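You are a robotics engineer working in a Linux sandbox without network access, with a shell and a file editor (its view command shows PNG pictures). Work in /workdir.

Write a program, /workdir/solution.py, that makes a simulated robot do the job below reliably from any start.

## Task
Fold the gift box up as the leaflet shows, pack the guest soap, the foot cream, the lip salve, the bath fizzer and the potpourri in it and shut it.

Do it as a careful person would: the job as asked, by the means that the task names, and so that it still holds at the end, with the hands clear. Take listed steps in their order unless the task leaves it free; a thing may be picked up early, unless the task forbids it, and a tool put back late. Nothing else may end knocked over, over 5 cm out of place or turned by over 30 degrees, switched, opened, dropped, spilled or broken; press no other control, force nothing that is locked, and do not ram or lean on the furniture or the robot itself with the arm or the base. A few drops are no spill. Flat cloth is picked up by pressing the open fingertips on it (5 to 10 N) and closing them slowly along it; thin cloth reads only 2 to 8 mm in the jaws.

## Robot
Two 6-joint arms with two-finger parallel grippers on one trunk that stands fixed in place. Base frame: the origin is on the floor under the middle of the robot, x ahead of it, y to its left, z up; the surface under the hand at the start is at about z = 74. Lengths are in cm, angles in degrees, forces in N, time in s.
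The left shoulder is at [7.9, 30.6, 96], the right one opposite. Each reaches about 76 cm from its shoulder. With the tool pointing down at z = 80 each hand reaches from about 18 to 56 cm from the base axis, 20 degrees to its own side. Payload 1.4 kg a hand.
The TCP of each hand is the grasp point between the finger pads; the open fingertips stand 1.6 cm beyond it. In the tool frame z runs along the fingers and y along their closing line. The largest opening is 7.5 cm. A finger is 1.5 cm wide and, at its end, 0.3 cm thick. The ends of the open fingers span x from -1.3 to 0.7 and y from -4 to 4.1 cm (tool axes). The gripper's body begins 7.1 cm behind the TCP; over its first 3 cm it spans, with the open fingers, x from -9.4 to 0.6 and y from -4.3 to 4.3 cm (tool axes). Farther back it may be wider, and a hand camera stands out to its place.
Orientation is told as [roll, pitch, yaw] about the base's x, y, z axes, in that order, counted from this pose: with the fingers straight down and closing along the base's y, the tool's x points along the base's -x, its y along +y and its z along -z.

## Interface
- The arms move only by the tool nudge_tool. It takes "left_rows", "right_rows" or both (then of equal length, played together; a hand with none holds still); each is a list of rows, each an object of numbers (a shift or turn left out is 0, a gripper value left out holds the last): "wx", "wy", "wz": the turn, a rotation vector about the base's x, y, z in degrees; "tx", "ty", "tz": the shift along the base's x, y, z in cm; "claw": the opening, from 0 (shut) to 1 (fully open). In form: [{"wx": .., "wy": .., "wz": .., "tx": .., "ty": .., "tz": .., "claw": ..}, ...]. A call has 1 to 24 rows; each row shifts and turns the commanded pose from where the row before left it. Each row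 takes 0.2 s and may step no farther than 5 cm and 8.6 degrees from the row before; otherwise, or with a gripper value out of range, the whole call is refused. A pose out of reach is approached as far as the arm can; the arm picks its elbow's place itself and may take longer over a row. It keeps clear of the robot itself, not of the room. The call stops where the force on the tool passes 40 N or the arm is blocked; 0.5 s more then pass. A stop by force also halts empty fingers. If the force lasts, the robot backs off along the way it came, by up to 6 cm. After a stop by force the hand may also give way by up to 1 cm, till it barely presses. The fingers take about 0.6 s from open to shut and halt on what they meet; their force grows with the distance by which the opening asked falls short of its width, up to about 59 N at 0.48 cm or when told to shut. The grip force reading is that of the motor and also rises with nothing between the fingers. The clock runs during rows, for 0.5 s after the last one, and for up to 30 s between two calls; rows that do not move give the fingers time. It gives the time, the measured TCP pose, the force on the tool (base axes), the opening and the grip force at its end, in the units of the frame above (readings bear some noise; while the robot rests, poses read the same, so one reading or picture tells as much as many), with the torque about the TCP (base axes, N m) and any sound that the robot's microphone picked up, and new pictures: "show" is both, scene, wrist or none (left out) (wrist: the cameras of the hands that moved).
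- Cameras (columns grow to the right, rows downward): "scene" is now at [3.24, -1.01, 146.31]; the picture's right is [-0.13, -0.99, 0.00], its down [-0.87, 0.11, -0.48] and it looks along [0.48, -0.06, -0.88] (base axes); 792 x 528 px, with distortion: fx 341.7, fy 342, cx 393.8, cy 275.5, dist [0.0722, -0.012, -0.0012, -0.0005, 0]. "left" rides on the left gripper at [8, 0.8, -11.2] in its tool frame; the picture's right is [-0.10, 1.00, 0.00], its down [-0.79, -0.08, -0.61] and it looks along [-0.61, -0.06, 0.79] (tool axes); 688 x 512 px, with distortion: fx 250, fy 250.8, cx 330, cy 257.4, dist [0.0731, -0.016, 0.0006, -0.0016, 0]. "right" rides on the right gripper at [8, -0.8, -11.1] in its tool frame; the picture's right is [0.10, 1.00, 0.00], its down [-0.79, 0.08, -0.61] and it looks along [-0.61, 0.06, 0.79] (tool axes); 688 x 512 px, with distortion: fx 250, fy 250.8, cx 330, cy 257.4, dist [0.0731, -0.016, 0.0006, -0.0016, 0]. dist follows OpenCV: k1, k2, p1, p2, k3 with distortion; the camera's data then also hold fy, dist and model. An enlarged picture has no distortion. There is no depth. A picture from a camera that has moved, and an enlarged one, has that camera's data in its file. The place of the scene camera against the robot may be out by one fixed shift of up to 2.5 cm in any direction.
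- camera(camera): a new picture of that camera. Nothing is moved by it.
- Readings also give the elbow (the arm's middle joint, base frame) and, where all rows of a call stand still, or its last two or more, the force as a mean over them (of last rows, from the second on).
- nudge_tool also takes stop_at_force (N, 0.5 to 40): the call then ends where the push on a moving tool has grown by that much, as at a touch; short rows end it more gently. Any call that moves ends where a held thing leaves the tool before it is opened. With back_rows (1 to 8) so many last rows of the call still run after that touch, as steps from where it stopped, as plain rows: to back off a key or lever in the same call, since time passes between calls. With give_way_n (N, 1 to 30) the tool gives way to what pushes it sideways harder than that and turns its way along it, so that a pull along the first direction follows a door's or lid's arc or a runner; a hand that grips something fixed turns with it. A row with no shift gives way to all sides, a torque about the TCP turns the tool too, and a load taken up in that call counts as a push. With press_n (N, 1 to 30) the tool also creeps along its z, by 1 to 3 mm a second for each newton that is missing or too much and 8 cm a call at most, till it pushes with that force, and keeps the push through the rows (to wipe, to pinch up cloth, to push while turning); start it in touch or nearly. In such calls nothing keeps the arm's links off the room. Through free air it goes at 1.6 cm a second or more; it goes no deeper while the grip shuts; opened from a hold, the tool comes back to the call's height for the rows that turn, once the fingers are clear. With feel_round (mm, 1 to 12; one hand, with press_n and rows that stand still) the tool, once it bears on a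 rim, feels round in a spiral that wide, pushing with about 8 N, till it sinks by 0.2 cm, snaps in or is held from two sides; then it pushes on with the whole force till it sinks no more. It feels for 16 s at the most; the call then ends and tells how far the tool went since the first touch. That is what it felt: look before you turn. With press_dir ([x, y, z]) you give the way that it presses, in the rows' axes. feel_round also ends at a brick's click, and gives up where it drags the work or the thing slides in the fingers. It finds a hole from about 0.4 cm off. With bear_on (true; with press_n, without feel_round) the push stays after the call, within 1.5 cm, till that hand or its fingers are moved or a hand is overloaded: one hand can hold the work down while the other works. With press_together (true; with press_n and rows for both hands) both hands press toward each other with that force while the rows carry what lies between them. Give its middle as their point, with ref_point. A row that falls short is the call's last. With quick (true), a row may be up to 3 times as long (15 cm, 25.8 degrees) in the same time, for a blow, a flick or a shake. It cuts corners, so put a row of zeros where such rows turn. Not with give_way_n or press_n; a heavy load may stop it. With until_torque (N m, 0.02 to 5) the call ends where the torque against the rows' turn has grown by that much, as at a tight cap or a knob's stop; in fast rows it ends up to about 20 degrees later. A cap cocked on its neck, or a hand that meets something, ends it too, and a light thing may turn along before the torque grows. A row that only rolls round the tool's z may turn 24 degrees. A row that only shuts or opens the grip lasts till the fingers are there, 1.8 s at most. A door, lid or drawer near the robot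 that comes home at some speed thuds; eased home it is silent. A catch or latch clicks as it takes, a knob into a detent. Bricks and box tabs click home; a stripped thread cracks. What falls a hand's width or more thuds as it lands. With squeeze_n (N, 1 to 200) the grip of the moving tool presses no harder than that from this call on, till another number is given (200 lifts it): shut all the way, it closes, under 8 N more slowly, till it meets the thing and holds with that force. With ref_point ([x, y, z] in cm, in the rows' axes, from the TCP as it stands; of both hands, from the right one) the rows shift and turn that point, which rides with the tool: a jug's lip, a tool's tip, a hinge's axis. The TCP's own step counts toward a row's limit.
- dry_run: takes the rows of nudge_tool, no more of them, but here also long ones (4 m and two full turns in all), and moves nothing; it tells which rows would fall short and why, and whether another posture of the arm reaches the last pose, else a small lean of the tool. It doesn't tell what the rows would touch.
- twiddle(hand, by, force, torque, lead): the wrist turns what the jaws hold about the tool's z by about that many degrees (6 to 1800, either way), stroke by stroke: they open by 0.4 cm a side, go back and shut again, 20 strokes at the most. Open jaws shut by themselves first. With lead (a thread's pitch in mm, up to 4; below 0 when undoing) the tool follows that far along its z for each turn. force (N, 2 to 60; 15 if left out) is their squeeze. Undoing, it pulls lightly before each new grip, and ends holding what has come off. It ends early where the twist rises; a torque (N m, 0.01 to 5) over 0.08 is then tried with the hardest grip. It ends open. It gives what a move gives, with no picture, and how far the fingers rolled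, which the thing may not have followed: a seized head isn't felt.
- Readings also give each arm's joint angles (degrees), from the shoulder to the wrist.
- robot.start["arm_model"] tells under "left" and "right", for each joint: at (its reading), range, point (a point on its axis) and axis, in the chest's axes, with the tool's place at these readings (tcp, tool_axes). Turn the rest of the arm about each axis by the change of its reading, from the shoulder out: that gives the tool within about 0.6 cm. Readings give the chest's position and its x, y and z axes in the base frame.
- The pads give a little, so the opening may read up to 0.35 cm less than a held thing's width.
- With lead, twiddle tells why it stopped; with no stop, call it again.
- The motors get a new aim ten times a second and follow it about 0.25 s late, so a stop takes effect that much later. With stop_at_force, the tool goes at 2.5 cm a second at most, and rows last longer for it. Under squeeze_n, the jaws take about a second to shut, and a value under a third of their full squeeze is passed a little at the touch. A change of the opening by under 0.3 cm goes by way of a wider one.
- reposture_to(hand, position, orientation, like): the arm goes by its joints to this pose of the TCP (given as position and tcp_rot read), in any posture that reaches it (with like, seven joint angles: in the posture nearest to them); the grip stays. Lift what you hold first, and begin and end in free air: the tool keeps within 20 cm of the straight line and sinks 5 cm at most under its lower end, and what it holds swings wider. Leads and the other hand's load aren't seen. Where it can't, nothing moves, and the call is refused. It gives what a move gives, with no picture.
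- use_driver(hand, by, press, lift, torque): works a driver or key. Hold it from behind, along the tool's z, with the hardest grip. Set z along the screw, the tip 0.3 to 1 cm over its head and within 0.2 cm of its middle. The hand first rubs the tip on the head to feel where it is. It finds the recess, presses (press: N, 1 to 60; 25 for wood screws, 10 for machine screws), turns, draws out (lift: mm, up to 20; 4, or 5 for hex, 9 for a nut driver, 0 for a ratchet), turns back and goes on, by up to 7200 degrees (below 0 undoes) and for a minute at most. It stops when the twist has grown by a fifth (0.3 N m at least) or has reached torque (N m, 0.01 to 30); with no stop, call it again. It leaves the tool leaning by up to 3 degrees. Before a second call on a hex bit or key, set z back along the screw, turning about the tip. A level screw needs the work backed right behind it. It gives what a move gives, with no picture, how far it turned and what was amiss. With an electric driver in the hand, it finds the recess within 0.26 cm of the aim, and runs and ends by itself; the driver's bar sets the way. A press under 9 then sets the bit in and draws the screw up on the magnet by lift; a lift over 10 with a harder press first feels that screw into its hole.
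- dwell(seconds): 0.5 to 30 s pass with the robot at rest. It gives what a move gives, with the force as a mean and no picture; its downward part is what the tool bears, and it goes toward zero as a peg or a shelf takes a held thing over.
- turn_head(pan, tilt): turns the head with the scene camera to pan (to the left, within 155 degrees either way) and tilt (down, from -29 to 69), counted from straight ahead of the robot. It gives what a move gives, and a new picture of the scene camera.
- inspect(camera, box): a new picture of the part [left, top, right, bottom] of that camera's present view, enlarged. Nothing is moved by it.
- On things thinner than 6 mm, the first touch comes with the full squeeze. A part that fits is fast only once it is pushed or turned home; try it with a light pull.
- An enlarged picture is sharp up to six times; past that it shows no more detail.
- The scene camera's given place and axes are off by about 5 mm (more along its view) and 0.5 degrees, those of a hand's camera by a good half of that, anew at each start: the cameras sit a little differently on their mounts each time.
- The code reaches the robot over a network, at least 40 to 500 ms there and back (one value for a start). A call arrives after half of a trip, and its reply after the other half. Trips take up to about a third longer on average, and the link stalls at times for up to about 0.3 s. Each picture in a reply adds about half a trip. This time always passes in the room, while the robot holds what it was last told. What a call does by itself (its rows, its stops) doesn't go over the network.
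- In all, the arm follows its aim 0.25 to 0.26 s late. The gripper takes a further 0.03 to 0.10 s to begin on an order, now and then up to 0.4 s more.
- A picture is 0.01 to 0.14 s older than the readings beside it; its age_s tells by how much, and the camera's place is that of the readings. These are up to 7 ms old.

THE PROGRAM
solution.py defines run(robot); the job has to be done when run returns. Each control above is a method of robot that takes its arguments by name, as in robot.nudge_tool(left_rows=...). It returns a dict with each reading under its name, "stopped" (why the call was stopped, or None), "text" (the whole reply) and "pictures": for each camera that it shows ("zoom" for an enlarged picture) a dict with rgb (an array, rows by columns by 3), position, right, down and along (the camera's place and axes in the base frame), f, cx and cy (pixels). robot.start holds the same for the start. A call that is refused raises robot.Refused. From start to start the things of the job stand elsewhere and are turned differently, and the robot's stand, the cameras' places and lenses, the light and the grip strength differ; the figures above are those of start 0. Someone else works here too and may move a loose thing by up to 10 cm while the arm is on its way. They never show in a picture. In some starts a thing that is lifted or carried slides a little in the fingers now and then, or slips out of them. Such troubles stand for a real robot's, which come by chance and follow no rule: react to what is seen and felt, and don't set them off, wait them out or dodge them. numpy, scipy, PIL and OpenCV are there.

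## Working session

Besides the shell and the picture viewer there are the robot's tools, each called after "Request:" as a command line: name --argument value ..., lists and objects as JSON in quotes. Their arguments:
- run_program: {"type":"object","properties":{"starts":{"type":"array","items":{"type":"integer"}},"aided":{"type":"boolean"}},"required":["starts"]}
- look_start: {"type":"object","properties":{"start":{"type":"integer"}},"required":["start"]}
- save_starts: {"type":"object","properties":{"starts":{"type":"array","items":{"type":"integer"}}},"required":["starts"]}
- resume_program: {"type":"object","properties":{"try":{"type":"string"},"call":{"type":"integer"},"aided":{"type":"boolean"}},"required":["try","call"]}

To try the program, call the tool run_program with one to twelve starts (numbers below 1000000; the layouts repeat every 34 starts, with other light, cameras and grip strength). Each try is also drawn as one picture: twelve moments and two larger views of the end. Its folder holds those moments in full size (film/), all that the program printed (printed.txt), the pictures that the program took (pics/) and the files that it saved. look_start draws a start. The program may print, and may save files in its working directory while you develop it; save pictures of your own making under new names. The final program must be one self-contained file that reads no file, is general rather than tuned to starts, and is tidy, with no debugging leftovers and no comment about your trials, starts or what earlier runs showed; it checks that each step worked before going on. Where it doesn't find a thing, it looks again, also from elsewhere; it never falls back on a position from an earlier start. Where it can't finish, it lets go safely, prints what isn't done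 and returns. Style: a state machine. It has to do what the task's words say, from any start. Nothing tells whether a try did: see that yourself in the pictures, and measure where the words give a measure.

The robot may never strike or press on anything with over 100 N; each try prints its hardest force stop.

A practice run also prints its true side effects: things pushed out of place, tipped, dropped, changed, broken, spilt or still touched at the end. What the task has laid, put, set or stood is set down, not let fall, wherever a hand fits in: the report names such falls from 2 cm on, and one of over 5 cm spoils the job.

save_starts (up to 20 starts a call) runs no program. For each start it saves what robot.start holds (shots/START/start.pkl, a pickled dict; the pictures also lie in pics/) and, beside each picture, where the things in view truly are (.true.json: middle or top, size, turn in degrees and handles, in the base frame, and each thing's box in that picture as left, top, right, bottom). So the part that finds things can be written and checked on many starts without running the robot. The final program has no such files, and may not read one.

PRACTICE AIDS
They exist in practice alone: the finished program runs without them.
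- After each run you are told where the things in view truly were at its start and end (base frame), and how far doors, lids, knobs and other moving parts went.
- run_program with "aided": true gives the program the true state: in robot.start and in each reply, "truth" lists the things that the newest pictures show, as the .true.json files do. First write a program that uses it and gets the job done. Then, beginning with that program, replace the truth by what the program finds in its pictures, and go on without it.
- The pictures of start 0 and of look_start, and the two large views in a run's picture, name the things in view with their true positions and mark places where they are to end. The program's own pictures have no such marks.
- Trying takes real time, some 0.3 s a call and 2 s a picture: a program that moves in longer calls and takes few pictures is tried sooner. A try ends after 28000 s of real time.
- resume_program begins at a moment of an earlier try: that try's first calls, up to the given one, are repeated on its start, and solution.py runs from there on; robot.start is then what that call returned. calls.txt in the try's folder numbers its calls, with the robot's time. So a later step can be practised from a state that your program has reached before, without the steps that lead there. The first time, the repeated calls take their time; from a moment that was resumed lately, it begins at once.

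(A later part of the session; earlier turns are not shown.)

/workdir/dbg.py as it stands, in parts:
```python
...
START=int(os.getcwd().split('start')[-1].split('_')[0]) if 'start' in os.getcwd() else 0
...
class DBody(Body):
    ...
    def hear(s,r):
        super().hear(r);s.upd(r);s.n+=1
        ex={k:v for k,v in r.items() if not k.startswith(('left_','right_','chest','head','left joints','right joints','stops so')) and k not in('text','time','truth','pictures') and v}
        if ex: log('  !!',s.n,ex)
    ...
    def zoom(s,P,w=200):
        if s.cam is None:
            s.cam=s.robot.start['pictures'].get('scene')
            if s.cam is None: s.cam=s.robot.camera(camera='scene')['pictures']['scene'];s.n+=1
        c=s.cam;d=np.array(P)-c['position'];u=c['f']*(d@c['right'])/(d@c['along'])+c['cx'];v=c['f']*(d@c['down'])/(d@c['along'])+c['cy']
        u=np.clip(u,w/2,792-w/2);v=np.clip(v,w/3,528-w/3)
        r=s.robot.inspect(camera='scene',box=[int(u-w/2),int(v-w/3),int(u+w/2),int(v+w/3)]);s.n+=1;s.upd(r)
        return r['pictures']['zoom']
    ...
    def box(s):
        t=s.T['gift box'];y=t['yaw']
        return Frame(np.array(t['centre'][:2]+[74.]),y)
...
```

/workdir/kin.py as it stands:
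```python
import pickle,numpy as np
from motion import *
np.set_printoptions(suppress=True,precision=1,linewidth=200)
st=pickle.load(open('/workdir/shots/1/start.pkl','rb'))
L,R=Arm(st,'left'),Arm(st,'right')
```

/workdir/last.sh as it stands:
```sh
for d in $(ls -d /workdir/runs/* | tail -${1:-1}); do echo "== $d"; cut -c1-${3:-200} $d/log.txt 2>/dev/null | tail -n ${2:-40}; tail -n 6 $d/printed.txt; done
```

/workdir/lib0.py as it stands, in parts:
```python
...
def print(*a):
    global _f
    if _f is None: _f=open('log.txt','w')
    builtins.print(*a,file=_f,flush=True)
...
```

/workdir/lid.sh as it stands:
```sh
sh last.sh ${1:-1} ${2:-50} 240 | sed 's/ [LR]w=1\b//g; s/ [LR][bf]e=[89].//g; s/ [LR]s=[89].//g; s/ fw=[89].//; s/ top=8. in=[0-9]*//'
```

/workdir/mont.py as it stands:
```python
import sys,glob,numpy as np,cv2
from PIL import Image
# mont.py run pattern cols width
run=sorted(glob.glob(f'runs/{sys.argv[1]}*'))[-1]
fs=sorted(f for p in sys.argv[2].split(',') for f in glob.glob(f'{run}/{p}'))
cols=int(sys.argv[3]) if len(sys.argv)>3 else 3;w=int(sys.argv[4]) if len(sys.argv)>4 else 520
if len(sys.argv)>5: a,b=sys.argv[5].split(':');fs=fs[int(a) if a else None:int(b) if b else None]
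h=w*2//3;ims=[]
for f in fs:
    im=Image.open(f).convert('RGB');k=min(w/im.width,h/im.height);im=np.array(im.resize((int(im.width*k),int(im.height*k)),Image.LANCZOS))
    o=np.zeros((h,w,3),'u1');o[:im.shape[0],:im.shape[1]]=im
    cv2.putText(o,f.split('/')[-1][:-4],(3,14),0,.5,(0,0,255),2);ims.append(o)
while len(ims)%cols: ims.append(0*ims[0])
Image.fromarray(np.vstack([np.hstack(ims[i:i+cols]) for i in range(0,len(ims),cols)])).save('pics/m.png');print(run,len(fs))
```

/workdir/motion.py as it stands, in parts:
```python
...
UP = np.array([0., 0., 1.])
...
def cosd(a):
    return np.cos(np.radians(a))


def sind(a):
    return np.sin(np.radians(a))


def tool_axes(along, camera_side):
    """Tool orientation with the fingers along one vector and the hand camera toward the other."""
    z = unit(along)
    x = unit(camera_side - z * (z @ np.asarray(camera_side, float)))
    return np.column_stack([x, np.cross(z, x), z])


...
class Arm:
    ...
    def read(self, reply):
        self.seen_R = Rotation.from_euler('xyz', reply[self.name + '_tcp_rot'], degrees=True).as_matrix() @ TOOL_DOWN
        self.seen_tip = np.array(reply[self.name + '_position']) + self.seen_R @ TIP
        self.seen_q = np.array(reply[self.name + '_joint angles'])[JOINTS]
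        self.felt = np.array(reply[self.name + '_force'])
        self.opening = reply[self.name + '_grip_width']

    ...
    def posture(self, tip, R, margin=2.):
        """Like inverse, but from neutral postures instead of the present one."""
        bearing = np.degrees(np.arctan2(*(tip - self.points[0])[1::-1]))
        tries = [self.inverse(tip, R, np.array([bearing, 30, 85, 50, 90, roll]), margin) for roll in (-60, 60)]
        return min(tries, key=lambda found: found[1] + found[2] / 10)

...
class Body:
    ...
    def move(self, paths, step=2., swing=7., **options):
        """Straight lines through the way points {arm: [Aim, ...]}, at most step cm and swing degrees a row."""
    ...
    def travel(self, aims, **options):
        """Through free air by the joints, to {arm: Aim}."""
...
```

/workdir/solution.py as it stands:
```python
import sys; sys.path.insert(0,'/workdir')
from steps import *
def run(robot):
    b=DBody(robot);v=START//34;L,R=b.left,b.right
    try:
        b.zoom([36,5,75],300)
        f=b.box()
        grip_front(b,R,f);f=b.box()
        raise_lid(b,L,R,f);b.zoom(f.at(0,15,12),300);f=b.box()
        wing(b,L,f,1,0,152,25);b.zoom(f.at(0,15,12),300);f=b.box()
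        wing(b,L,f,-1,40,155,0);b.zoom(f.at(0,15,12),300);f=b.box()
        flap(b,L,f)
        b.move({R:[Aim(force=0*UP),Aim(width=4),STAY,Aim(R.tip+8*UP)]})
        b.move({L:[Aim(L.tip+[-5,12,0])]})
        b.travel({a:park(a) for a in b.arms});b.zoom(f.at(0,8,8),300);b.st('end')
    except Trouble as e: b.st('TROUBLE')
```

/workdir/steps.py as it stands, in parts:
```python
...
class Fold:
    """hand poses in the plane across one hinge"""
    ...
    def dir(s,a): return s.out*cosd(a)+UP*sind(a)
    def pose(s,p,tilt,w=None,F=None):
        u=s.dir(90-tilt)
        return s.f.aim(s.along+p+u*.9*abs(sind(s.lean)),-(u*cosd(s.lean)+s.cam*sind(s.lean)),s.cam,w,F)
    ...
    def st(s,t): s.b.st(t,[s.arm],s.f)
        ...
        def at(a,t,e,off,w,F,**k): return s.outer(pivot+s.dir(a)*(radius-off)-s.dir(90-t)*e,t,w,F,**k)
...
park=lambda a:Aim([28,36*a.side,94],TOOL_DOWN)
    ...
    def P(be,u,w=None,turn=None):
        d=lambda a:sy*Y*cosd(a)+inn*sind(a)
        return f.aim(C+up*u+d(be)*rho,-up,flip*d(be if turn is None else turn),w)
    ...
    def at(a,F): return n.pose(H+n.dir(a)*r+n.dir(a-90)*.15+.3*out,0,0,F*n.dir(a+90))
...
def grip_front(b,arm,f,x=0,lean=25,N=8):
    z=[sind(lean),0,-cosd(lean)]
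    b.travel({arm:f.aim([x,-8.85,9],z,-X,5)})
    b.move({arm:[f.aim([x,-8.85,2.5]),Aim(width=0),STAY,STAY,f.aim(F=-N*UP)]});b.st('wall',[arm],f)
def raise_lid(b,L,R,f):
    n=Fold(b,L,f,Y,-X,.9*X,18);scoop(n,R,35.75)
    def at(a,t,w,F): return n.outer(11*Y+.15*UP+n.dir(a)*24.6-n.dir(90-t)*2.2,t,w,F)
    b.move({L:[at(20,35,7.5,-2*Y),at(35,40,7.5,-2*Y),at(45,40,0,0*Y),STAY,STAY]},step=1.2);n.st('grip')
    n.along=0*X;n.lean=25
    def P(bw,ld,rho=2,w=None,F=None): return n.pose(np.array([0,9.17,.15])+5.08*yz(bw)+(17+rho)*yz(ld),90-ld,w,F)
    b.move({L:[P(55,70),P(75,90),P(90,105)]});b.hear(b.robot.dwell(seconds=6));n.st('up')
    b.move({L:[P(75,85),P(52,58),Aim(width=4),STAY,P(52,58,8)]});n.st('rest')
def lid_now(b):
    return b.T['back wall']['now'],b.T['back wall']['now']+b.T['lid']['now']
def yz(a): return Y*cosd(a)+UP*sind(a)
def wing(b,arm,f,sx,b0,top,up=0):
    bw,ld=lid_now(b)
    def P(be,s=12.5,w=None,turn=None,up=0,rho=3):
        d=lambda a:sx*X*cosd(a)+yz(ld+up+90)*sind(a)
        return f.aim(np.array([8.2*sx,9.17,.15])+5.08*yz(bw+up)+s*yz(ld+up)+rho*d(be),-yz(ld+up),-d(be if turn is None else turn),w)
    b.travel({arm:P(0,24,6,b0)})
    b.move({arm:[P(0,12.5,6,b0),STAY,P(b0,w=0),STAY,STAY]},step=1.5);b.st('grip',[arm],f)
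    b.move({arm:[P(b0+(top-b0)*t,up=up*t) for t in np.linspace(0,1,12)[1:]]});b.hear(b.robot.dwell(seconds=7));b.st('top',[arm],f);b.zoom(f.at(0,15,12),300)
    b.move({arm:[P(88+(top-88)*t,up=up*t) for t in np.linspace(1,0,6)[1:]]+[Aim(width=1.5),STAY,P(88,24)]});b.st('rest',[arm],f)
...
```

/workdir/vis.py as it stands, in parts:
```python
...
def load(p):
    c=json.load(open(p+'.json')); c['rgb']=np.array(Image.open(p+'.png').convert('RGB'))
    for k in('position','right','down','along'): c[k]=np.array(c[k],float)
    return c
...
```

View /workdir/pics/m.png

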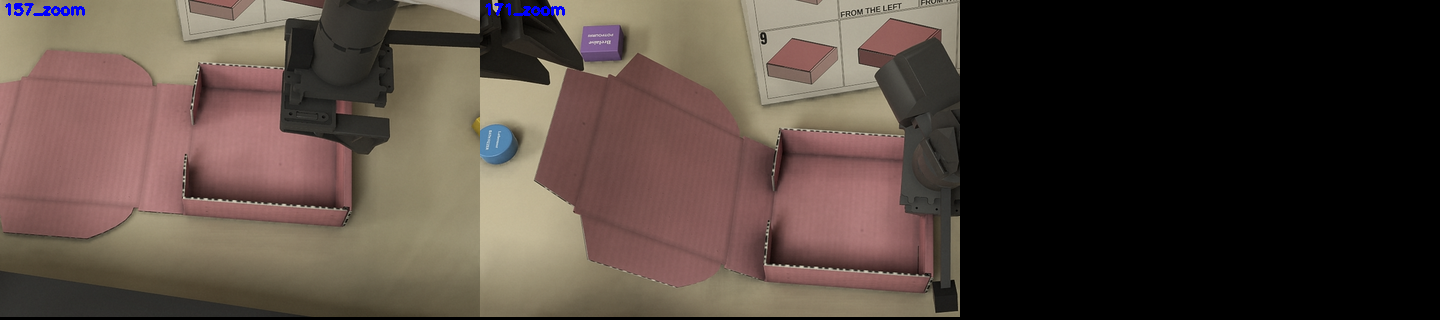

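```bash
cd /workdir; python3 - <<'E'
s=open('steps.py').read()
s=s.replace("b.move({L:[P(75,85),P(52,58),Aim(width=4),STAY,P(52,58,8)]});n.st('rest')","b.move({L:[P(60,100),P(30,95)]});n.st('knee');b.move({L:[P(38,80),Aim(width=5),STAY,P(38,80,7)]});n.st('rest')")
s=s.replace("def lid_now(b):\n","""def lid_now(b):
    b.zoom(b.box().at(0,11,3),40);b.st('lid now')
""").replace("bw,ld=lid_now(b)","bw,ld=lid_now(b)")
open('steps.py','w').write(s)
s=open('solution.py').read()
s=s.replace("1,0,152,25","1,0,148,5").replace("-1,40,155,0","-1,20,155,0")
open('solution.py','w').write(s)
E
```

```text
(no output)
```

Request:
resume_program --try "035_start35" --call 116 --aided true

```text
start 35: the program ran to its end; ended at 374 s after 27 calls; force stops 0; side effects: gift front is still touched; gift inner is still touched; picture: runs/040_start35/film.png
truly, at the start (base frame, cm): gift box middle [37.3, 1.4, 74.1], turned 5.0 degrees; guest soap middle [28.0, -28.6, 75.0], turned 35.0 degrees; gift box inside top [37.3, 1.6, 74.3], turned 5.0 degrees; foot cream middle [46.4, -26.6, 75.0], turned -51.0 degrees; lip salve middle [44.1, -41.9, 74.8], turned 8.0 degrees; bath fizzer middle [41.1, 45.9, 75.0], turned -169.0 degrees; potpourri middle [58.6, 37.3, 75.0], turned 101.0 degrees; gift box lid flap middle [34.3, 35.0, 74.1], turned to 0.0 degrees (shut 90.0, open 0.0); gift box lid middle [35.3, 24.3, 74.1], turned to 0.0 degrees (shut 90.0, open 0.0); gift box right lid wing middle [45.4, 25.5, 74.1], turned to 0.0 degrees (shut 90.0, open 0.0); gift box left lid wing middle [25.1, 23.7, 74.1], turned to 0.0 degrees (shut 90.0, open 0.0); gift box inner wall middle [38.8, -15.9, 74.1], turned to 0.0 degrees (shut 90.0, open 0.0); gift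 box back wall middle [36.2, 13.1, 74.1], turned to -0.0 degrees (shut 90.0, open 0.0); gift box left front ear middle [27.1, -11.2, 74.1], turned to -0.0 degrees (shut 90.0, open 0.0); gift box right back ear middle [47.4, 14.1, 74.1], turned to 0.0 degrees (shut 90.0, open 0.0); gift box wall top middle [38.5, -13.1, 74.1], turned to -0.0 degrees (shut 90.0, open 0.0)
truly, at the end (base frame, cm): gift box middle [38.0, 1.5, 74.1], turned 2.0 degrees; guest soap middle [28.0, -28.6, 75.0], turned 35.0 degrees; gift box inside top [38.0, 1.6, 74.3], turned 2.0 degrees; foot cream middle [46.4, -26.6, 75.0], turned -51.0 degrees; bath fizzer middle [41.1, 45.9, 75.0], turned -169.0 degrees; potpourri middle [58.6, 37.3, 75.0], turned 101.0 degrees; gift box wall top middle [38.4, -7.3, 79.3], turned to 79.7 degrees (shut 90.0, open 0.0); gift box inner wall middle [38.3, -7.0, 76.8], turned to 100.7 degrees (shut 90.0, open 0.0); gift box front wall middle [38.4, -7.7, 76.7], turned to 90.5 degrees (shut 90.0, open 0.0); gift box left front ear middle [32.6, -7.6, 76.7], turned to 90.0 degrees (shut 90.0, open 0.0); gift box right front ear middle [44.1, -7.1, 76.8], turned to 90.0 degrees (shut 90.0, open 0.0); gift box lid flap middle [36.7, 30.8, 88.0], turned to -1.5 degrees (shut 90.0, open 0.0); gift box left lid wing middle [26.9, 21.7, 82.3], turned to 1.0 degrees (shut 90.0, open 0.0); gift box left side middle [29.3, 1.1, 76.7], turned to 89.7 degrees (shut 90.0, open 0.0); gift box right side middle [46.7, 1.8, 76.7], turned to 88.8 degrees (shut 90.0, open 0.0); gift box lid middle [37.1, 21.9, 82.0], turned to -2.1 degrees (shut 90.0, open 0.0)
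truly, parts that move: gift box lid flap turns from 90 (shut) to 0 (open) degrees: 0 at the start, -1.5 to 13.3 on the way, -1.5 at the end; gift box lid turns from 90 (shut) to 0 (open) degrees: 0 at the start, -2.1 to 18.9 on the way, -2.1 at the end; gift box right lid wing turns from 90 (shut) to 0 (open) degrees: 0 at the start, -1.3 to 131.8 on the way, 77.7 at the end; gift box left lid wing turns from 90 (shut) to 0 (open) degrees: 0 at the start, 0 to 1.1 on the way, 1 at the end; gift box inner wall turns from 90 (shut) to 0 (open) degrees: 0 at the start, 0 to 101.4 on the way, 100.7 at the end; gift box back wall turns from 90 (shut) to 0 (open) degrees: -0 at the start, -0 to 0.1 on the way, 0 at the end; gift box left front ear turns from 90 (shut) to 0 (open) degrees: -0 at the start, -0 to 90 on the way, 90 at the end; gift box right back ear turns from 90 (shut) to 0 (open) degrees: 0 at the start, 0 to 86.7 on the way, 86.6 at the end
```

```bash
cd /workdir; sh lid.sh 1 18; python3 mont.py 040 'pics/*zoom.png' 4 380 -10:
```

```text
== /workdir/runs/040_start35
[4] wall r:[0.3 -8.6 3.2] e[0.3 0.2 0.7] r[0 -1 -1] F[-1 -2 9] w0.90 g52 box[37.9, 1.1, 74.1]4
[7] pitched l:[0. 34.3 3.1] e[-0. 0.3 0.4] r[0 -1 1] F[0 0 2] w7.50 g0 box[37.6, 0.9, 75.9]4 t6 top=79 in=101 bw=14 lid=-1
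[8] under l:[-0. 30.3 3. ] e[-0.1 0.2 0.2] r[0 -1 1] F[3 3 -2] w7.50 g0 box[37.6, 0.9, 75.9]4 t6 top=79 in=101 bw=14 lid=-1
[9] down l:[0.1 30.9 4.2] e[0. 0.4 0.2] r[0 -1 0] F[0 -1 -2] w7.50 g0 box[37.9, 1.1, 74.2]3 bw=5 lid=5
[10] grip l:[-0.1 27. 16. ] e[-0.1 0.2 0.4] r[0 -1 0] F[-1 0 0] w0.23 g52 box[37.9, 1.1, 74.1]3 bw=30 lid=14 flap=6
[12] up l:[-0.7 4.6 23.4] e[-0.7 0.5 -0.5] r[0 2 1] F[-1 6 -5] w0.20 g52 box[37.8, 1.2, 74.2]3 bw=88 lid=14 flap=7
[13] knee l:[-0.3 12.2 23.4] e[-0.3 0.4 1.4] r[-1 -1 1] F[4 -3 9] w0.20 g52 box[37.8, 1.2, 74.1]3 bw=65 lid=19 flap=13
[14] rest l:[-0.1 17.6 27.5] e[-0.1 0.2 0.2] r[0 -1 0] F[-1 -1 -3] w4.97 g0 box[37.9, 1.2, 74.1]3
[16] lid now box[37.9, 1.2, 74.1]3 bw=33 lid=4
[18] grip l:[11.1 23.8 10.8] e[-0.1 0.4 0.3] r[0 0 1] F[5 3 0] w0.20 g52 box[37.9, 1.3, 74.1]3 bw=33 lid=5 Rw=-1
[20] top l:[4.9 22.3 13. ] e[-0.7 0.9 0.1] r[3 2 24] F[4 7 5] w0.30 g52 MISS[-3 6 133 18 48 -116] box[37.5, 1.3, 74.1]5 bw=27 lid=14 Rw=132 flap=-2
[22] rest l:[8.2 31. 19.9] e[-0.1 0.2 0.1] r[0 -2 3] F[3 1 -2] w1.50 g0 MISS[-21 33 77 86 40 -111] box[38.0, 1.5, 74.1]2 bw=37 lid=-2 Rw=78 flap=-2
[24] lid now box[38.0, 1.5, 74.1]2 bw=37 lid=-2 Rw=78 flap=-2
  !! 27 {'left hand out of reach, approached as far as the arm can': "row 5 (row 5: the arm would meet the robot's body; short by 1.2 cm and 1.0 degrees)"}
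[27] TROUBLE box[38.0, 1.5, 74.1]2 bw=37 lid=-2 flap=-2
runs/040_start35 6
```

View /workdir/pics/m.png

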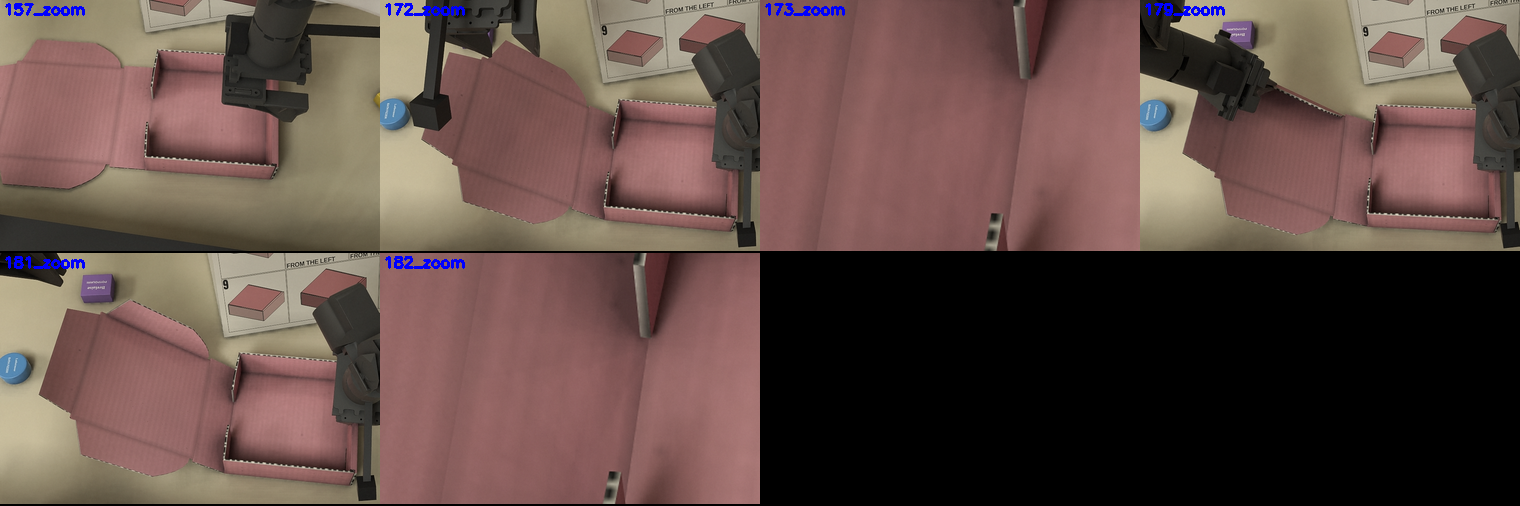

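```bash
cd /workdir; python3 - <<'E'
s=open('steps.py').read()
s=s.replace("(17+rho)*yz(ld),90-ld,w,F)","17*yz(ld)+rho*yz(min(ld,100)),90-min(ld,100),w,F)").replace("P(90,105)]","P(90,112)]")
s=s.replace("b.move({L:[P(60,100),P(30,95)]});n.st('knee');b.move({L:[P(38,80),Aim(width=5),STAY,P(38,80,7)]})","b.move({L:[P(60,112,F=-6*yz(112)),P(35,112),P(10,108,F=-8*yz(108))]},step=.8);b.hear(b.robot.dwell(seconds=4));n.st('knee');b.move({L:[P(38,85,F=0*UP),Aim(width=5),STAY,P(38,85,7)]})")
s=s.replace("n=Fold(b,L,f,Y,-X,.9*X,18);scoop","n=Fold(b,L,f,Y,-X,2.9*X,18);scoop").replace("n.along=0*X;n.lean=25","n.along=2*X;n.lean=20")
s=s.replace("b.zoom(b.box().at(0,11,3),40)","b.zoom(b.box().at(0,13,5),40)")
open('steps.py','w').write(s)
s=open('solution.py').read()
s=s.replace("grip_front(b,R,f)","grip_front(b,R,f,-2,30)")
open('solution.py','w').write(s)
E
```

```text
(no output)
```

Request:
resume_program --try "035_start35" --call 116 --aided true

```text
start 35: the program ran to its end; ended at 416 s after 42 calls; force stops 0; side effects: none; picture: runs/041_start35/film.png
truly, at the start (base frame, cm): gift box middle [37.3, 1.4, 74.1], turned 5.0 degrees; guest soap middle [28.0, -28.6, 75.0], turned 35.0 degrees; gift box inside top [37.3, 1.6, 74.3], turned 5.0 degrees; foot cream middle [46.4, -26.6, 75.0], turned -51.0 degrees; lip salve middle [44.1, -41.9, 74.8], turned 8.0 degrees; bath fizzer middle [41.1, 45.9, 75.0], turned -169.0 degrees; potpourri middle [58.6, 37.3, 75.0], turned 101.0 degrees; gift box lid flap middle [34.3, 35.0, 74.1], turned to 0.0 degrees (shut 90.0, open 0.0); gift box lid middle [35.3, 24.3, 74.1], turned to 0.0 degrees (shut 90.0, open 0.0); gift box right lid wing middle [45.4, 25.5, 74.1], turned to 0.0 degrees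 (shut 90.0, open 0.0); gift box left lid wing middle [25.1, 23.7, 74.1], turned to 0.0 degrees (shut 90.0, open 0.0); gift box inner wall middle [38.8, -15.9, 74.1], turned to 0.0 degrees (shut 90.0, open 0.0); gift box back wall middle [36.2, 13.1, 74.1], turned to -0.0 degrees (shut 90.0, open 0.0); gift box left front ear middle [27.1, -11.2, 74.1], turned to -0.0 degrees (shut 90.0, open 0.0); gift box right back ear middle [47.4, 14.1, 74.1], turned to 0.0 degrees (shut 90.0, open 0.0); gift box wall top middle [38.5, -13.1, 74.1], turned to -0.0 degrees (shut 90.0, open 0.0)
truly, at the end (base frame, cm): gift box middle [38.4, 1.5, 74.1], turned 1.0 degrees; guest soap middle [28.0, -28.6, 75.0], turned 35.0 degrees; gift box inside top [38.4, 1.7, 74.3], turned 1.0 degrees; foot cream middle [46.4, -26.6, 75.0], turned -51.0 degrees; lip salve middle [44.1, -41.9, 74.8], turned 8.0 degrees; bath fizzer middle [41.1, 45.9, 75.0], turned -169.0 degrees; potpourri middle [58.6, 37.3, 75.0], turned 101.0 degrees; gift box lid flap middle [38.0, 24.4, 91.9], turned to 54.6 degrees (shut 90.0, open 0.0); gift box left lid wing middle [29.8, 18.7, 84.2], turned to 87.8 degrees (shut 90.0, open 0.0); gift box lid middle [38.1, 20.3, 82.8], turned to 40.3 degrees (shut 90.0, open 0.0); gift box right lid wing middle [46.6, 19.0, 84.2], turned to 83.1 degrees (shut 90.0, open 0.0); gift box left back ear middle [32.5, 10.3, 76.7], turned to 88.2 degrees (shut 90.0, open 0.0); gift box back wall middle [38.2, 13.1, 74.9], turned to 16.1 degrees (shut 90.0, open 0.0); gift box left front ear middle [32.9, -7.5, 76.7], turned to 89.6 degrees (shut 90.0, open 0.0); gift box wall top middle [38.6, -7.4, 79.3], turned to 79.4 degrees (shut 90.0, open 0.0); gift box right back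 ear middle [44.1, 10.6, 76.8], turned to 86.6 degrees (shut 90.0, open 0.0)
truly, parts that move: gift box lid flap turns from 90 (shut) to 0 (open) degrees: 0 at the start, -18.3 to 106.3 on the way, 54.6 at the end; gift box lid turns from 90 (shut) to 0 (open) degrees: 0 at the start, -1.1 to 93 on the way, 40.3 at the end; gift box right lid wing turns from 90 (shut) to 0 (open) degrees: 0 at the start, 0 to 140.6 on the way, 83.1 at the end; gift box left lid wing turns from 90 (shut) to 0 (open) degrees: 0 at the start, 0 to 148.2 on the way, 87.8 at the end; gift box inner wall turns from 90 (shut) to 0 (open) degrees: 0 at the start, 0 to 101.2 on the way, 99.6 at the end; gift box back wall turns from 90 (shut) to 0 (open) degrees: -0 at the start, -0 to 16.1 on the way, 16.1 at the end; gift box left front ear turns from 90 (shut) to 0 (open) degrees: -0 at the start, -0 to 90 on the way, 89.6 at the end; gift box right back ear turns from 90 (shut) to 0 (open) degrees: 0 at the start, 0 to 86.7 on the way, 86.6 at the end
```

```bash
cd /workdir; sh lid.sh 1 18 | grep -v "wall\|pitched\|under"; python3 mont.py 041 'pics/*zoom.png' 4 380 -8:
```

```text
== /workdir/runs/041_start35
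[9] down l:[2.1 30.9 4.2] e[0. 0.4 0.3] r[0 -1 0] F[0 -1 -2] w7.50 g0 box[38.0, 1.1, 74.1]3 bw=6 lid=5
[10] grip l:[1.9 27. 15.9] e[-0.1 0.2 0.3] r[0 0 0] F[-2 -1 0] w0.23 g52 box[38.0, 1.1, 74.2]3 bw=29 lid=14 flap=6
[12] up l:[1.4 3.5 23.2] e[-0.6 1.1 -0. ] r[1 1 1] F[-2 7 -4] w0.20 g52 box[38.0, 1.2, 74.2]3 bw=91 lid=14
[14] knee l:[1.7 9.9 18.9] e[-0.3 1.4 -0.6] r[3 0 1] F[3 -4 5] w0.20 g52 box[38.0, 1.2, 74.1]3 bw=8 lid=93 flap=6
[15] rest l:[1.9 15.5 27.8] e[-0.1 0.2 0.3] r[0 -1 0] F[-6 2 -5] w4.97 g0 box[38.0, 1.2, 74.1]3 bw=26 lid=49
[17] lid now box[38.0, 1.2, 74.1]3 bw=26 lid=49
[19] grip l:[11.2 16.9 14.9] e[-0. -0.1 0.5] r[-1 -1 0] F[1 0 1] w0.20 g52 box[38.0, 1.2, 74.1]3 bw=23 lid=53
[21] top l:[6.6 13.8 15.9] e[0.9 -0.3 0.6] r[-1 -2 6] F[5 -2 1] w0.23 g52 MISS[24 20 97 58 84 -116] box[38.3, 1.4, 74.1]1 bw=27 lid=53 Rw=141 flap=-16
[23] rest l:[8.5 17.2 26.3] e[0.2 0.2 0. ] r[-1 -2 0] F[-4 0 -4] w1.50 g0 MISS[15 30 57 86 76 -69] box[38.2, 1.4, 74.1]2 Rw=83 flap=-5
[25] lid now box[38.2, 1.4, 74.1]2 bw=24 lid=43 Rw=83 flap=-5
[27] grip l:[-10.7 16.9 15. ] e[0.4 -0.8 0.8] r[3 -4 11] F[-4 1 -1] w0.23 g52 MISS[30 -25 145 45 80 -116] box[38.4, 1.5, 74.2]1 bw=19 lid=48 Lw=28 flap=-5
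[29] top l:[-5.3 17.2 14.8] e[0.1 -0.2 0.5] r[-1 -3 -3] F[-4 -1 -1] w0.23 g52 box[38.2, 1.5, 74.1]2 bw=24 lid=42 Lw=148 Rw=83 flap=-18
[31] rest l:[-8.3 20.5 26. ] e[-0. 0.3 0.4] r[-1 0 0] F[-1 -1 -3] w1.50 g0 box[38.3, 1.5, 74.1]1 bw=22 lid=43 Lw=88 flap=-1
[33] lid now box[38.3, 1.5, 74.1]1 bw=22 lid=43 Lw=88 flap=-1
[35] grip l:[-0.3 22.3 19.8] e[-0.3 0.3 0.1] r[0 0 1] F[1 1 2] w0.20 g52 box[38.3, 1.5, 74.1]1 bw=21 lid=43 Lw=88 Rw=83 flap=3
[36] flap l:[-0.4 26.7 10.7] e[-0.4 -0.1 -0.1] r[-3 -1 2] F[-3 2 2] w0.23 g52 box[38.5, 1.5, 74.1]1 bw=1 lid=33 Lw=88 Rw=83 flap=106
[38] rest l:[-0.2 17.8 25.7] e[-0.2 0.2 0.5] r[0 -1 0] F[-5 5 -3] w3.00 g0 box[38.5, 1.4, 74.1]1 bw=17 lid=40 flap=55
[42] end box[38.4, 1.5, 74.1]1 top=79 bw=16 lid=40 Lw=88 Rw=83 flap=55
runs/041_start35 8
```

View /workdir/pics/m.png

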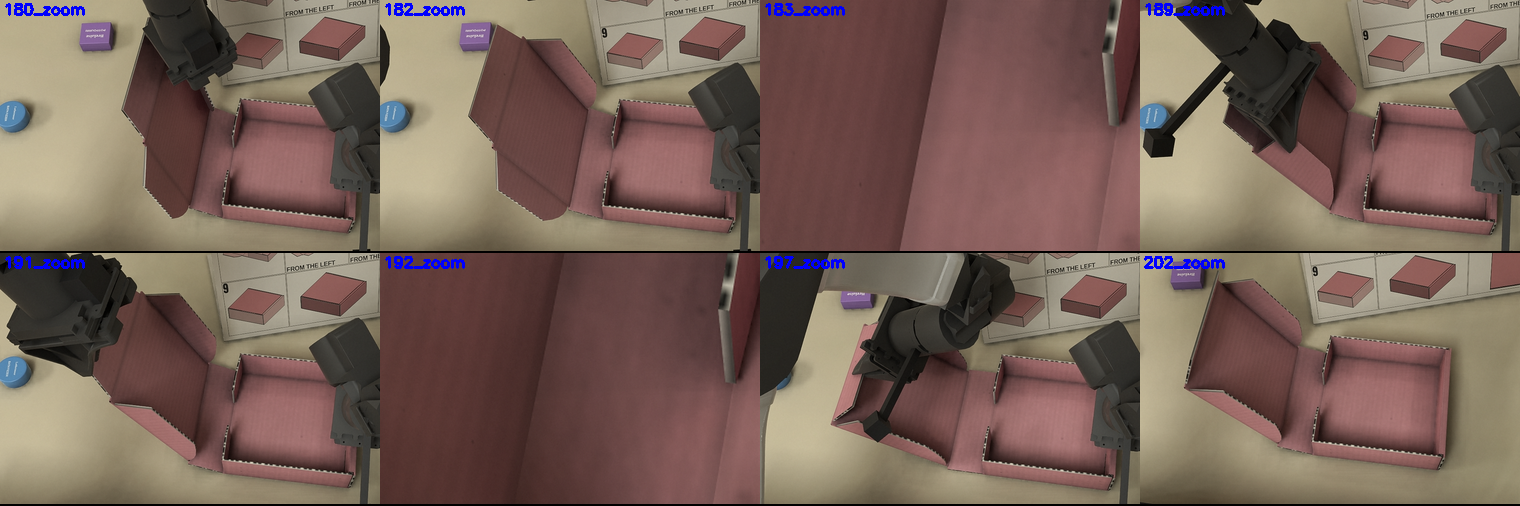

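```bash
cd /workdir
cat >> steps.py <<'E'

def shut(b,L,R,f):
    m=Fold(b,L,f,Y,-X,0*X,12);n=Fold(b,R,f,-Y,-X,0*X,12)
    def back(y,z,t,w=0,F=0*UP): return m.pose(y*Y+z*UP-m.dir(-t)*w/2,t,w,F)
    def fore(y,z,t,F=0*UP): return n.pose(y*Y+z*UP,t,0,F)
    def st(t): b.st(t,[L,R],f)
    grip_front(b,R,f,-3,35)
    b.travel({L:back(22,4,55)})
    b.move({L:[back(16,.8,55),back(13.2,1,55,0,1*UP),back(12.2,2.3,55,0,3*UP-3*Y),back(10.8,3.3,55,0,2*UP-5*Y),back(9.4,3.5,55,0,-7*Y)]},step=.8);b.hear(b.robot.dwell(seconds=6));st('bw up');b.zoom(f.at(0,3,8),240)
    b.move({L:[back(13.5,2.5,55)]},step=.8);b.move({R:[Aim(force=0*UP),Aim(width=3),STAY,Aim(R.tip+6*UP),Aim(R.tip+6*UP-6*Y)]});st('rest')
    b.travel({R:fore(-13,8,45)});b.move({R:[fore(-11,3,45),fore(-9.6,3,45)]})
    b.move({L:[back(11,3,55,0,-3*Y),back(9.4,3,55,0,-8*Y)],R:[fore(-9.6,3,45,3*Y),fore(-9.6,3,45,8*Y)]},step=.8);st('again')
    b.move({L:[back(9.4,3,55,7.5,-7*Y)]});st('open');b.zoom(f.at(0,3,8),240)
    b.move({L:[back(9.4,3,36,7.5,-3*Y-3*UP),STAY],R:[fore(-9.6,3,45,3*Y)]},swing=3);st('low');b.zoom(f.at(0,3,8),240)
    b.move({R:[fore(-13,4,40),fore(-12.5,6,0)],L:[back(9.4,3,36,7.5,-1*Y-3*UP)]});st('horn')
    b.move({R:[fore(-10.5,6,0),fore(-8.2,6,0,5*Y),STAY],L:[STAY,back(9.4,3,36,7.5,-5*Y-3*UP)]},step=.5);st('in');b.zoom(f.at(0,3,8),240)
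    b.move({L:[back(9.4,3,24,7.5,-5*Y-10*UP),STAY]},swing=2);st('tuck');b.zoom(f.at(0,3,8),240)
    b.move({R:[fore(-10,6.5,0),fore(-10,11,10),fore(-6.5,11,20)],L:[back(9.4,3,24,7.5,-2*Y-8*UP)]});st('over')
    b.move({R:[fore(-6.5,5.4,20,-8*UP),STAY]},step=.6);b.hear(b.robot.dwell(seconds=5));st('pressed')
    b.move({L:[back(9.4,3,24,7.5),back(12,7,24,7.5),back(14,14,24,7.5)]});st('left off')
    b.move({R:[fore(-6.5,5.4,20),fore(-6.5,14,20)]});b.travel({a:park(a) for a in b.arms});b.zoom(f.at(0,0,3),160);b.st('end')
E
cat > solution.py <<'E'
import sys; sys.path.insert(0,'/workdir')
from steps import *
def run(robot):
    b=DBody(robot);v=START//34;L,R=b.left,b.right
    try:
        b.zoom([36,5,75],300)
        shut(b,L,R,b.box())
    except Trouble as e: b.st('TROUBLE')
E
```

```text
(no output)
```

Request:
resume_program --try "041_start35" --call 158 --aided true

```text
start 35: the program ran to its end; ended at 482 s after 29 calls; force stops 0; side effects: none; picture: runs/042_start35/film.png
truly, at the start (base frame, cm): gift box middle [37.3, 1.4, 74.1], turned 5.0 degrees; guest soap middle [28.0, -28.6, 75.0], turned 35.0 degrees; gift box inside top [37.3, 1.6, 74.3], turned 5.0 degrees; foot cream middle [46.4, -26.6, 75.0], turned -51.0 degrees; lip salve middle [44.1, -41.9, 74.8], turned 8.0 degrees; bath fizzer middle [41.1, 45.9, 75.0], turned -169.0 degrees; potpourri middle [58.6, 37.3, 75.0], turned 101.0 degrees; gift box lid flap middle [34.3, 35.0, 74.1], turned to 0.0 degrees (shut 90.0, open 0.0); gift box lid middle [35.3, 24.3, 74.1], turned to 0.0 degrees (shut 90.0, open 0.0); gift box right lid wing middle [45.4, 25.5, 74.1], turned to 0.0 degrees (shut 90.0, open 0.0); gift box left lid wing middle [25.1, 23.7,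 74.1], turned to 0.0 degrees (shut 90.0, open 0.0); gift box inner wall middle [38.8, -15.9, 74.1], turned to 0.0 degrees (shut 90.0, open 0.0); gift box back wall middle [36.2, 13.1, 74.1], turned to -0.0 degrees (shut 90.0, open 0.0); gift box left front ear middle [27.1, -11.2, 74.1], turned to -0.0 degrees (shut 90.0, open 0.0); gift box right back ear middle [47.4, 14.1, 74.1], turned to 0.0 degrees (shut 90.0, open 0.0); gift box wall top middle [38.5, -13.1, 74.1], turned to -0.0 degrees (shut 90.0, open 0.0)
truly, at the end (base frame, cm): gift box middle [37.8, 3.3, 74.1], turned 4.0 degrees; guest soap middle [28.0, -28.6, 75.0], turned 35.0 degrees; gift box inside top [37.7, 3.5, 74.3], turned 4.0 degrees; foot cream middle [46.4, -26.6, 75.0], turned -51.0 degrees; lip salve middle [44.1, -41.9, 74.8], turned 8.0 degrees; bath fizzer middle [41.1, 45.9, 75.0], turned -169.0 degrees; potpourri middle [58.6, 37.3, 75.0], turned 101.0 degrees; gift box lid middle [37.1, 12.3, 86.3], turned to 57.5 degrees (shut 90.0, open 0.0); gift box left lid wing middle [29.0, 9.7, 85.9], turned to 87.7 degrees (shut 90.0, open 0.0); gift box lid flap middle [37.5, 7.2, 94.9], turned to 54.8 degrees (shut 90.0, open 0.0); gift box back wall middle [36.9, 13.9, 76.2], turned to 53.5 degrees (shut 90.0, open 0.0); gift box left back ear middle [31.3, 11.7, 76.7], turned to 88.0 degrees (shut 90.0, open 0.0); gift box right lid wing middle [45.6, 11.0, 85.9], turned to 83.0 degrees (shut 90.0, open 0.0); gift box right back ear middle [42.9, 12.7, 76.8], turned to 86.7 degrees (shut 90.0, open 0.0); gift box left front ear middle [32.7, -6.0, 76.7], turned to 89.6 degrees (shut 90.0, open 0.0); gift box wall top middle [38.4, -5.5, 79.3], turned to 79.9 degrees (shut 90.0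, open 0.0)
truly, parts that move: gift box lid flap turns from 90 (shut) to 0 (open) degrees: 0 at the start, -18.3 to 106.3 on the way, 54.8 at the end; gift box lid turns from 90 (shut) to 0 (open) degrees: 0 at the start, -1.1 to 93 on the way, 57.5 at the end; gift box right lid wing turns from 90 (shut) to 0 (open) degrees: 0 at the start, 0 to 140.6 on the way, 83 at the end; gift box left lid wing turns from 90 (shut) to 0 (open) degrees: 0 at the start, 0 to 148.2 on the way, 87.7 at the end; gift box inner wall turns from 90 (shut) to 0 (open) degrees: 0 at the start, 0 to 101.3 on the way, 99.2 at the end; gift box back wall turns from 90 (shut) to 0 (open) degrees: -0 at the start, -0 to 90.5 on the way, 53.5 at the end; gift box left front ear turns from 90 (shut) to 0 (open) degrees: -0 at the start, -0 to 90.8 on the way, 89.6 at the end; gift box right back ear turns from 90 (shut) to 0 (open) degrees: 0 at the start, 0 to 91.4 on the way, 86.7 at the end
```

```bash
cd /workdir; sh last.sh 1 30 400 | sed 's/ [LR][bf]e=[89].//g; s/ [LR]s=[89].//g; s/ fw=[89].//; s/ top=.. in=[0-9]*//; s/ r\[[^]]*\]//g; s/ w[0-9.]* g[0-9]*//g'; python3 mont.py 042 'pics/*zoom.png' 3 480 -6:
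```

```text
== /workdir/runs/042_start35
[4] wall r:[-3.1 -8.6 2.8] e[-0.1 0.2 0.3] F[2 1 10] box[38.5, 1.0, 74.1]1 flap=55
[7] bw up l:[-0.6 9. 3.7] e[-0.6 -0.6 0.1] F[3 5 -3] r:[-3.1 -8.7 2.8] e[-0.1 0.2 0.3] F[0 0 9] box[38.5, 0.9, 74.1]1 bw=83
[10] rest l:[-0.2 13.6 2.4] e[-0.2 -0.1 -0.2] F[-2 -2 2] r:[-2.9 -14.7 8.9] e[0.2 0.2 0.4] F[3 4 -2] box[38.5, 1.0, 74.1]1 bw=41 lid=50 Lw=88
[13] again l:[-0.9 9.2 3. ] e[-0.9 -0.4 -0.1] F[2 8 -1] r:[0.1 -9. 3.8] e[0.1 0.7 0.6] F[-2 -7 1] box[38.6, 1.5, 74.2]2 bw=90 lid=51
[14] open l:[0.2 8.1 6.6] e[0.2 0.7 0.4] F[3 14 3] r:[1.1 -10.9 3. ] e[1.1 -1.2 -0.2] F[-1 -14 3] box[39.8, -0.3, 77.5]1 t22 bw=90 flap=54
[16] low l:[-1. 8.8 3.7] e[-1. 2.4 -1.6] F[-6 10 2] r:[1.1 -11.8 2.1] e[1.1 -2.1 -1.1] F[2 -9 0] box[39.0, -1.2, 75.5]6 t8 bw=90
[18] horn l:[-0.6 7.9 4.2] e[-0.6 1.5 -1.2] F[-3 4 0] r:[-0.4 -14.5 6.4] e[-0.4 -2. 0.2] F[-5 -8 0] box[37.7, -3.2, 77.8]-1 t21 bw=79
[19] in l:[-0.8 9.5 2.8] e[-0.8 3.1 -2.6] F[0 11 -1] r:[-0.4 -11.3 7.2] e[-0.4 -3.1 1. ] F[-4 -15 5] box[38.4, -1.2, 77.5]1 t15 bw=90
[21] tuck l:[-2.1 10.1 1.7] e[-2.1 4.1 -3. ] F[-4 15 5] r:[-0.4 -11. 6.9] e[-0.4 -2.8 0.7] F[-3 -14 3] box[38.8, -1.3, 76.8]6 t17 bw=90
[23] over l:[-2.4 9.9 1.4] e[-2.4 3.8 -3.3] F[0 7 1] r:[-0.9 -10.7 10.2] e[-0.9 -4.1 -0.9] F[3 -6 3] box[38.4, -2.0, 78.5]6 t28 bw=90
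[25] pressed l:[-2.5 9. 1.7] e[-2.5 3. -3. ] F[0 6 2] r:[-2.7 -12.3 2.4] e[-2.7 -5.8 -3.1] F[-1 -8 2] box[37.5, -1.8, 74.6]1 t3 bw=90
[26] left off l:[-0.3 10.7 15.5] e[-0.3 0. -0.2] F[-1 -3 -2] r:[-2.5 -9.1 3. ] e[-2.5 -2.5 -2.6] F[-2 -3 1] box[37.0, 1.2, 74.1]0 bw=55 lid=56 Lw=88 Rw=83 flap=55
[29] end box[37.8, 3.3, 74.1]4 top=80 bw=54 lid=58 Lw=88 Rw=83 flap=55
runs/042_start35 6
```

View /workdir/pics/m.png

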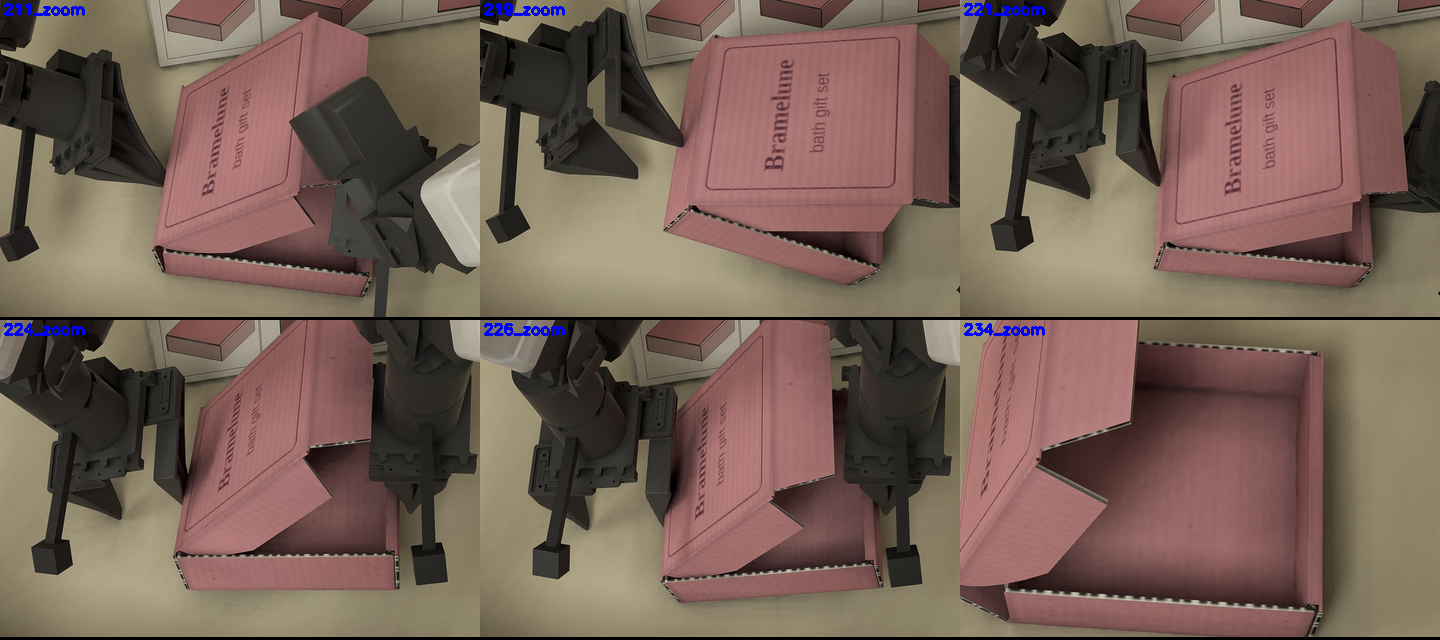

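```bash
cd /workdir
cat > t.py <<'E'
import json,glob,numpy as np
for s in range(20):
    T={}
    for f in glob.glob(f'shots/{s}/pics/*.true.json'):
        for t in json.load(open(f))['things']: T[t['name']]=t
    b=T['gift box'];o=f"{s:2d} box{b['centre'][0]:3.0f},{b['centre'][1]:3.0f},{b['yaw']:4.0f} |"
    for n in('guest soap','foot cream','lip salve','bath fizzer','potpourri'):
        if n not in T: o+='      ?       |';continue
        x,y,_=T[n]['centre'];d=np.array([x-6,y-30*np.sign(y)]);a=(T[n]['yaw']-np.degrees(np.arctan2(d[1],d[0]))+90)%180-90
        o+=f"{x:3.0f},{y:3.0f} r{np.hypot(*d):2.0f}"+(f" a{a:3.0f}" if n in('foot cream','guest soap','potpourri') else '')+'|'
    if 'leaflet' in T: o+=' leaf %.0f,%.0f,%.0f'%(*T['leaflet']['centre'][:2],T['leaflet']['yaw']+90);sz=T['leaflet']['size']
    print(o)
print(sz)
from kin import *
for lean in(0,10,22,30,40,45,50):
    o=[]
    for off in(0,30,45,60,90):
        d=np.array([cosd(off),sind(off),0]);Rm=tool_axes(d*sind(lean)-UP*cosd(lean),-d)
        rs=[r for r in range(14,80) if sum(R.posture(np.array([6+r,-30,74.5]),Rm)[1:])<.5];o.append((rs[0],rs[-1]))
    print(lean,o)
E
python3 t.py
```

```text
 0 box 43,-14, -22 | 37,-39 r32 a 12| 55,-49 r52 a 59| 58,-39 r52| 49, 37 r44| 28, 11 r29 a 57|
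 1 box 37,  1,   5 | 28,-29 r22 a 31| 46,-27 r41 a-56| 44,-42 r40| 41, 46 r39| 59, 37 r53 a-87|
 2 box 45, -1,  28 | 56,-38 r50 a 55| 35,-32 r29 a  1| 58,-28 r52| 38, 39 r33| 55, 34 r49 a-66|
 3 box 44,-16, -17 | 36,-46 r34 a -6| 49,-48 r47 a-74| 74,-30 r68| 41, 26 r35| 53, 29 r47 a-89|
 4 box 50, -8, -24 | 41,-42 r37 a-60| 52,-37 r46 a 85| 43,-35 r38| 34, 13 r33| 37, 20 r33 a-76|
 5 box 35,  1,  -1 | 34,-32 r28 a 86| 51,-44 r47 a-37| 50,-26 r44| 54, 31 r48| 45, 44 r42 a 74|
 6 box 51, -0,  16 | 69,-25 r64 a 65| 37,-19 r32 a 78| 43,-41 r39| 56, 44 r52| 41, 42 r37 a 40|
 7 box 37, 12,-160 | 29,-30 r23 a 87| 38,-40 r34 a 44| 61,-30 r55| 38, 38 r33| 52, 36 r46 a -7|
 8 box 36,-16,   2 | 32,-47 r31 a 81| 48,-42 r44 a-27| 67,-35 r62| 54, 27 r48| 38, 30 r32 a 36|
 9 box 42, -8,  -1 | 50,-32 r44 a-86| 29,-30 r23 a-88| 37,-38 r32| 33, 36 r27| 57, 29 r51 a 79|
10 box 46,-20,   5 | 30,-52 r32 a 72| 68,-37 r63 a 52| 42,-50 r42| 36, 33 r31| 43, 23 r38 a-49|
11 box 43,-13,  44 | 30,-38 r26 a-57| 61,-40 r56 a-19| 40,-37 r35| 47, 15 r44| 59, 38 r54 a-21|
12 box 44,  7, -29 | 34,-16 r32 a-72| 48,-30 r42 a 82| 33,-24 r27| 52, 47 r49| 61, 53 r59 a-66|
13 box 45,-10, -25 | 56,-34 r51 a-47| 36,-36 r31 a-11| 41,-46 r38| 48, 32 r42| 40, 24 r35 a-75|
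14 box 47, -8,  23 | 65,-44 r61 a 70| 50,-44 r46 a-49| 68, -7 r66| 46, 41 r42| 66, 39 r60 a-15|
15 box 51, -7,   8 | 40,-30 r34 a 19| 44,-41 r40 a -7| 67,-33 r61| 44, 41 r39| 52, 41 r47 a 53|
16 box 45,  3,  34 | 62,-19 r57 a  3| 61,-44 r57 a-63| 61,-30 r55| 42, 44 r38| 62, 38 r57 a 73|
17 box 41, -6,  21 | 56,-32 r50 a 79| 46,-32 r40 a-29| 64,-23 r58| 41, 51 r41| 49, 38 r44 a 15|
18 box 40, -2, -13 | 46,-39 r41 a  6| 33,-30 r27 a-58| 33,-42 r29| 33, 51 r34| 27, 33 r21 a-10|
19 box 48,-14,   3 | 63,-44 r59 a-43| 36,-41 r31 a-41| 66,-27 r61| 44, 44 r40| 54, 27 r49 a-41|Traceback (most recent call last):
  File "/workdir/t.py", line 13, in <module>
    print(sz)
          ^^
NameError: name 'sz' is not defined. Did you mean: 's'?
```

```bash
cd /workdir; sed -i '2,13d' t.py; python3 t.py; grep -l leaflet shots/*/pics/*.true.json | head -3; python3 - <<'E'
from PIL import Image
ims=[Image.open(f'/workdir/shots/{s}/pics/000_scene.png').convert('RGB').crop((60,20,732,440)).resize((384,240),Image.LANCZOS) for s in range(20)]
M=Image.new('RGB',(384*4,240*5))
for i,m in enumerate(ims): M.paste(m,(i%4*384,i//4*240))
M.save('/workdir/pics/m.png')
E
```

```text
0 [(14, 49), (14, 50), (14, 50), (14, 51), (14, 53)]
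10 [(14, 54), (14, 53), (14, 53), (14, 53), (14, 53)]
22 [(17, 59), (16, 58), (14, 57), (14, 56), (14, 53)]
30 [(20, 63), (19, 61), (16, 60), (14, 58), (14, 52)]
40 [(25, 67), (22, 65), (17, 62), (14, 59), (23, 52)]
45 [(27, 69), (23, 66), (17, 64), (14, 60), (28, 51)]
50 [(29, 70), (25, 68), (14, 65), (15, 61), (35, 50)]
```

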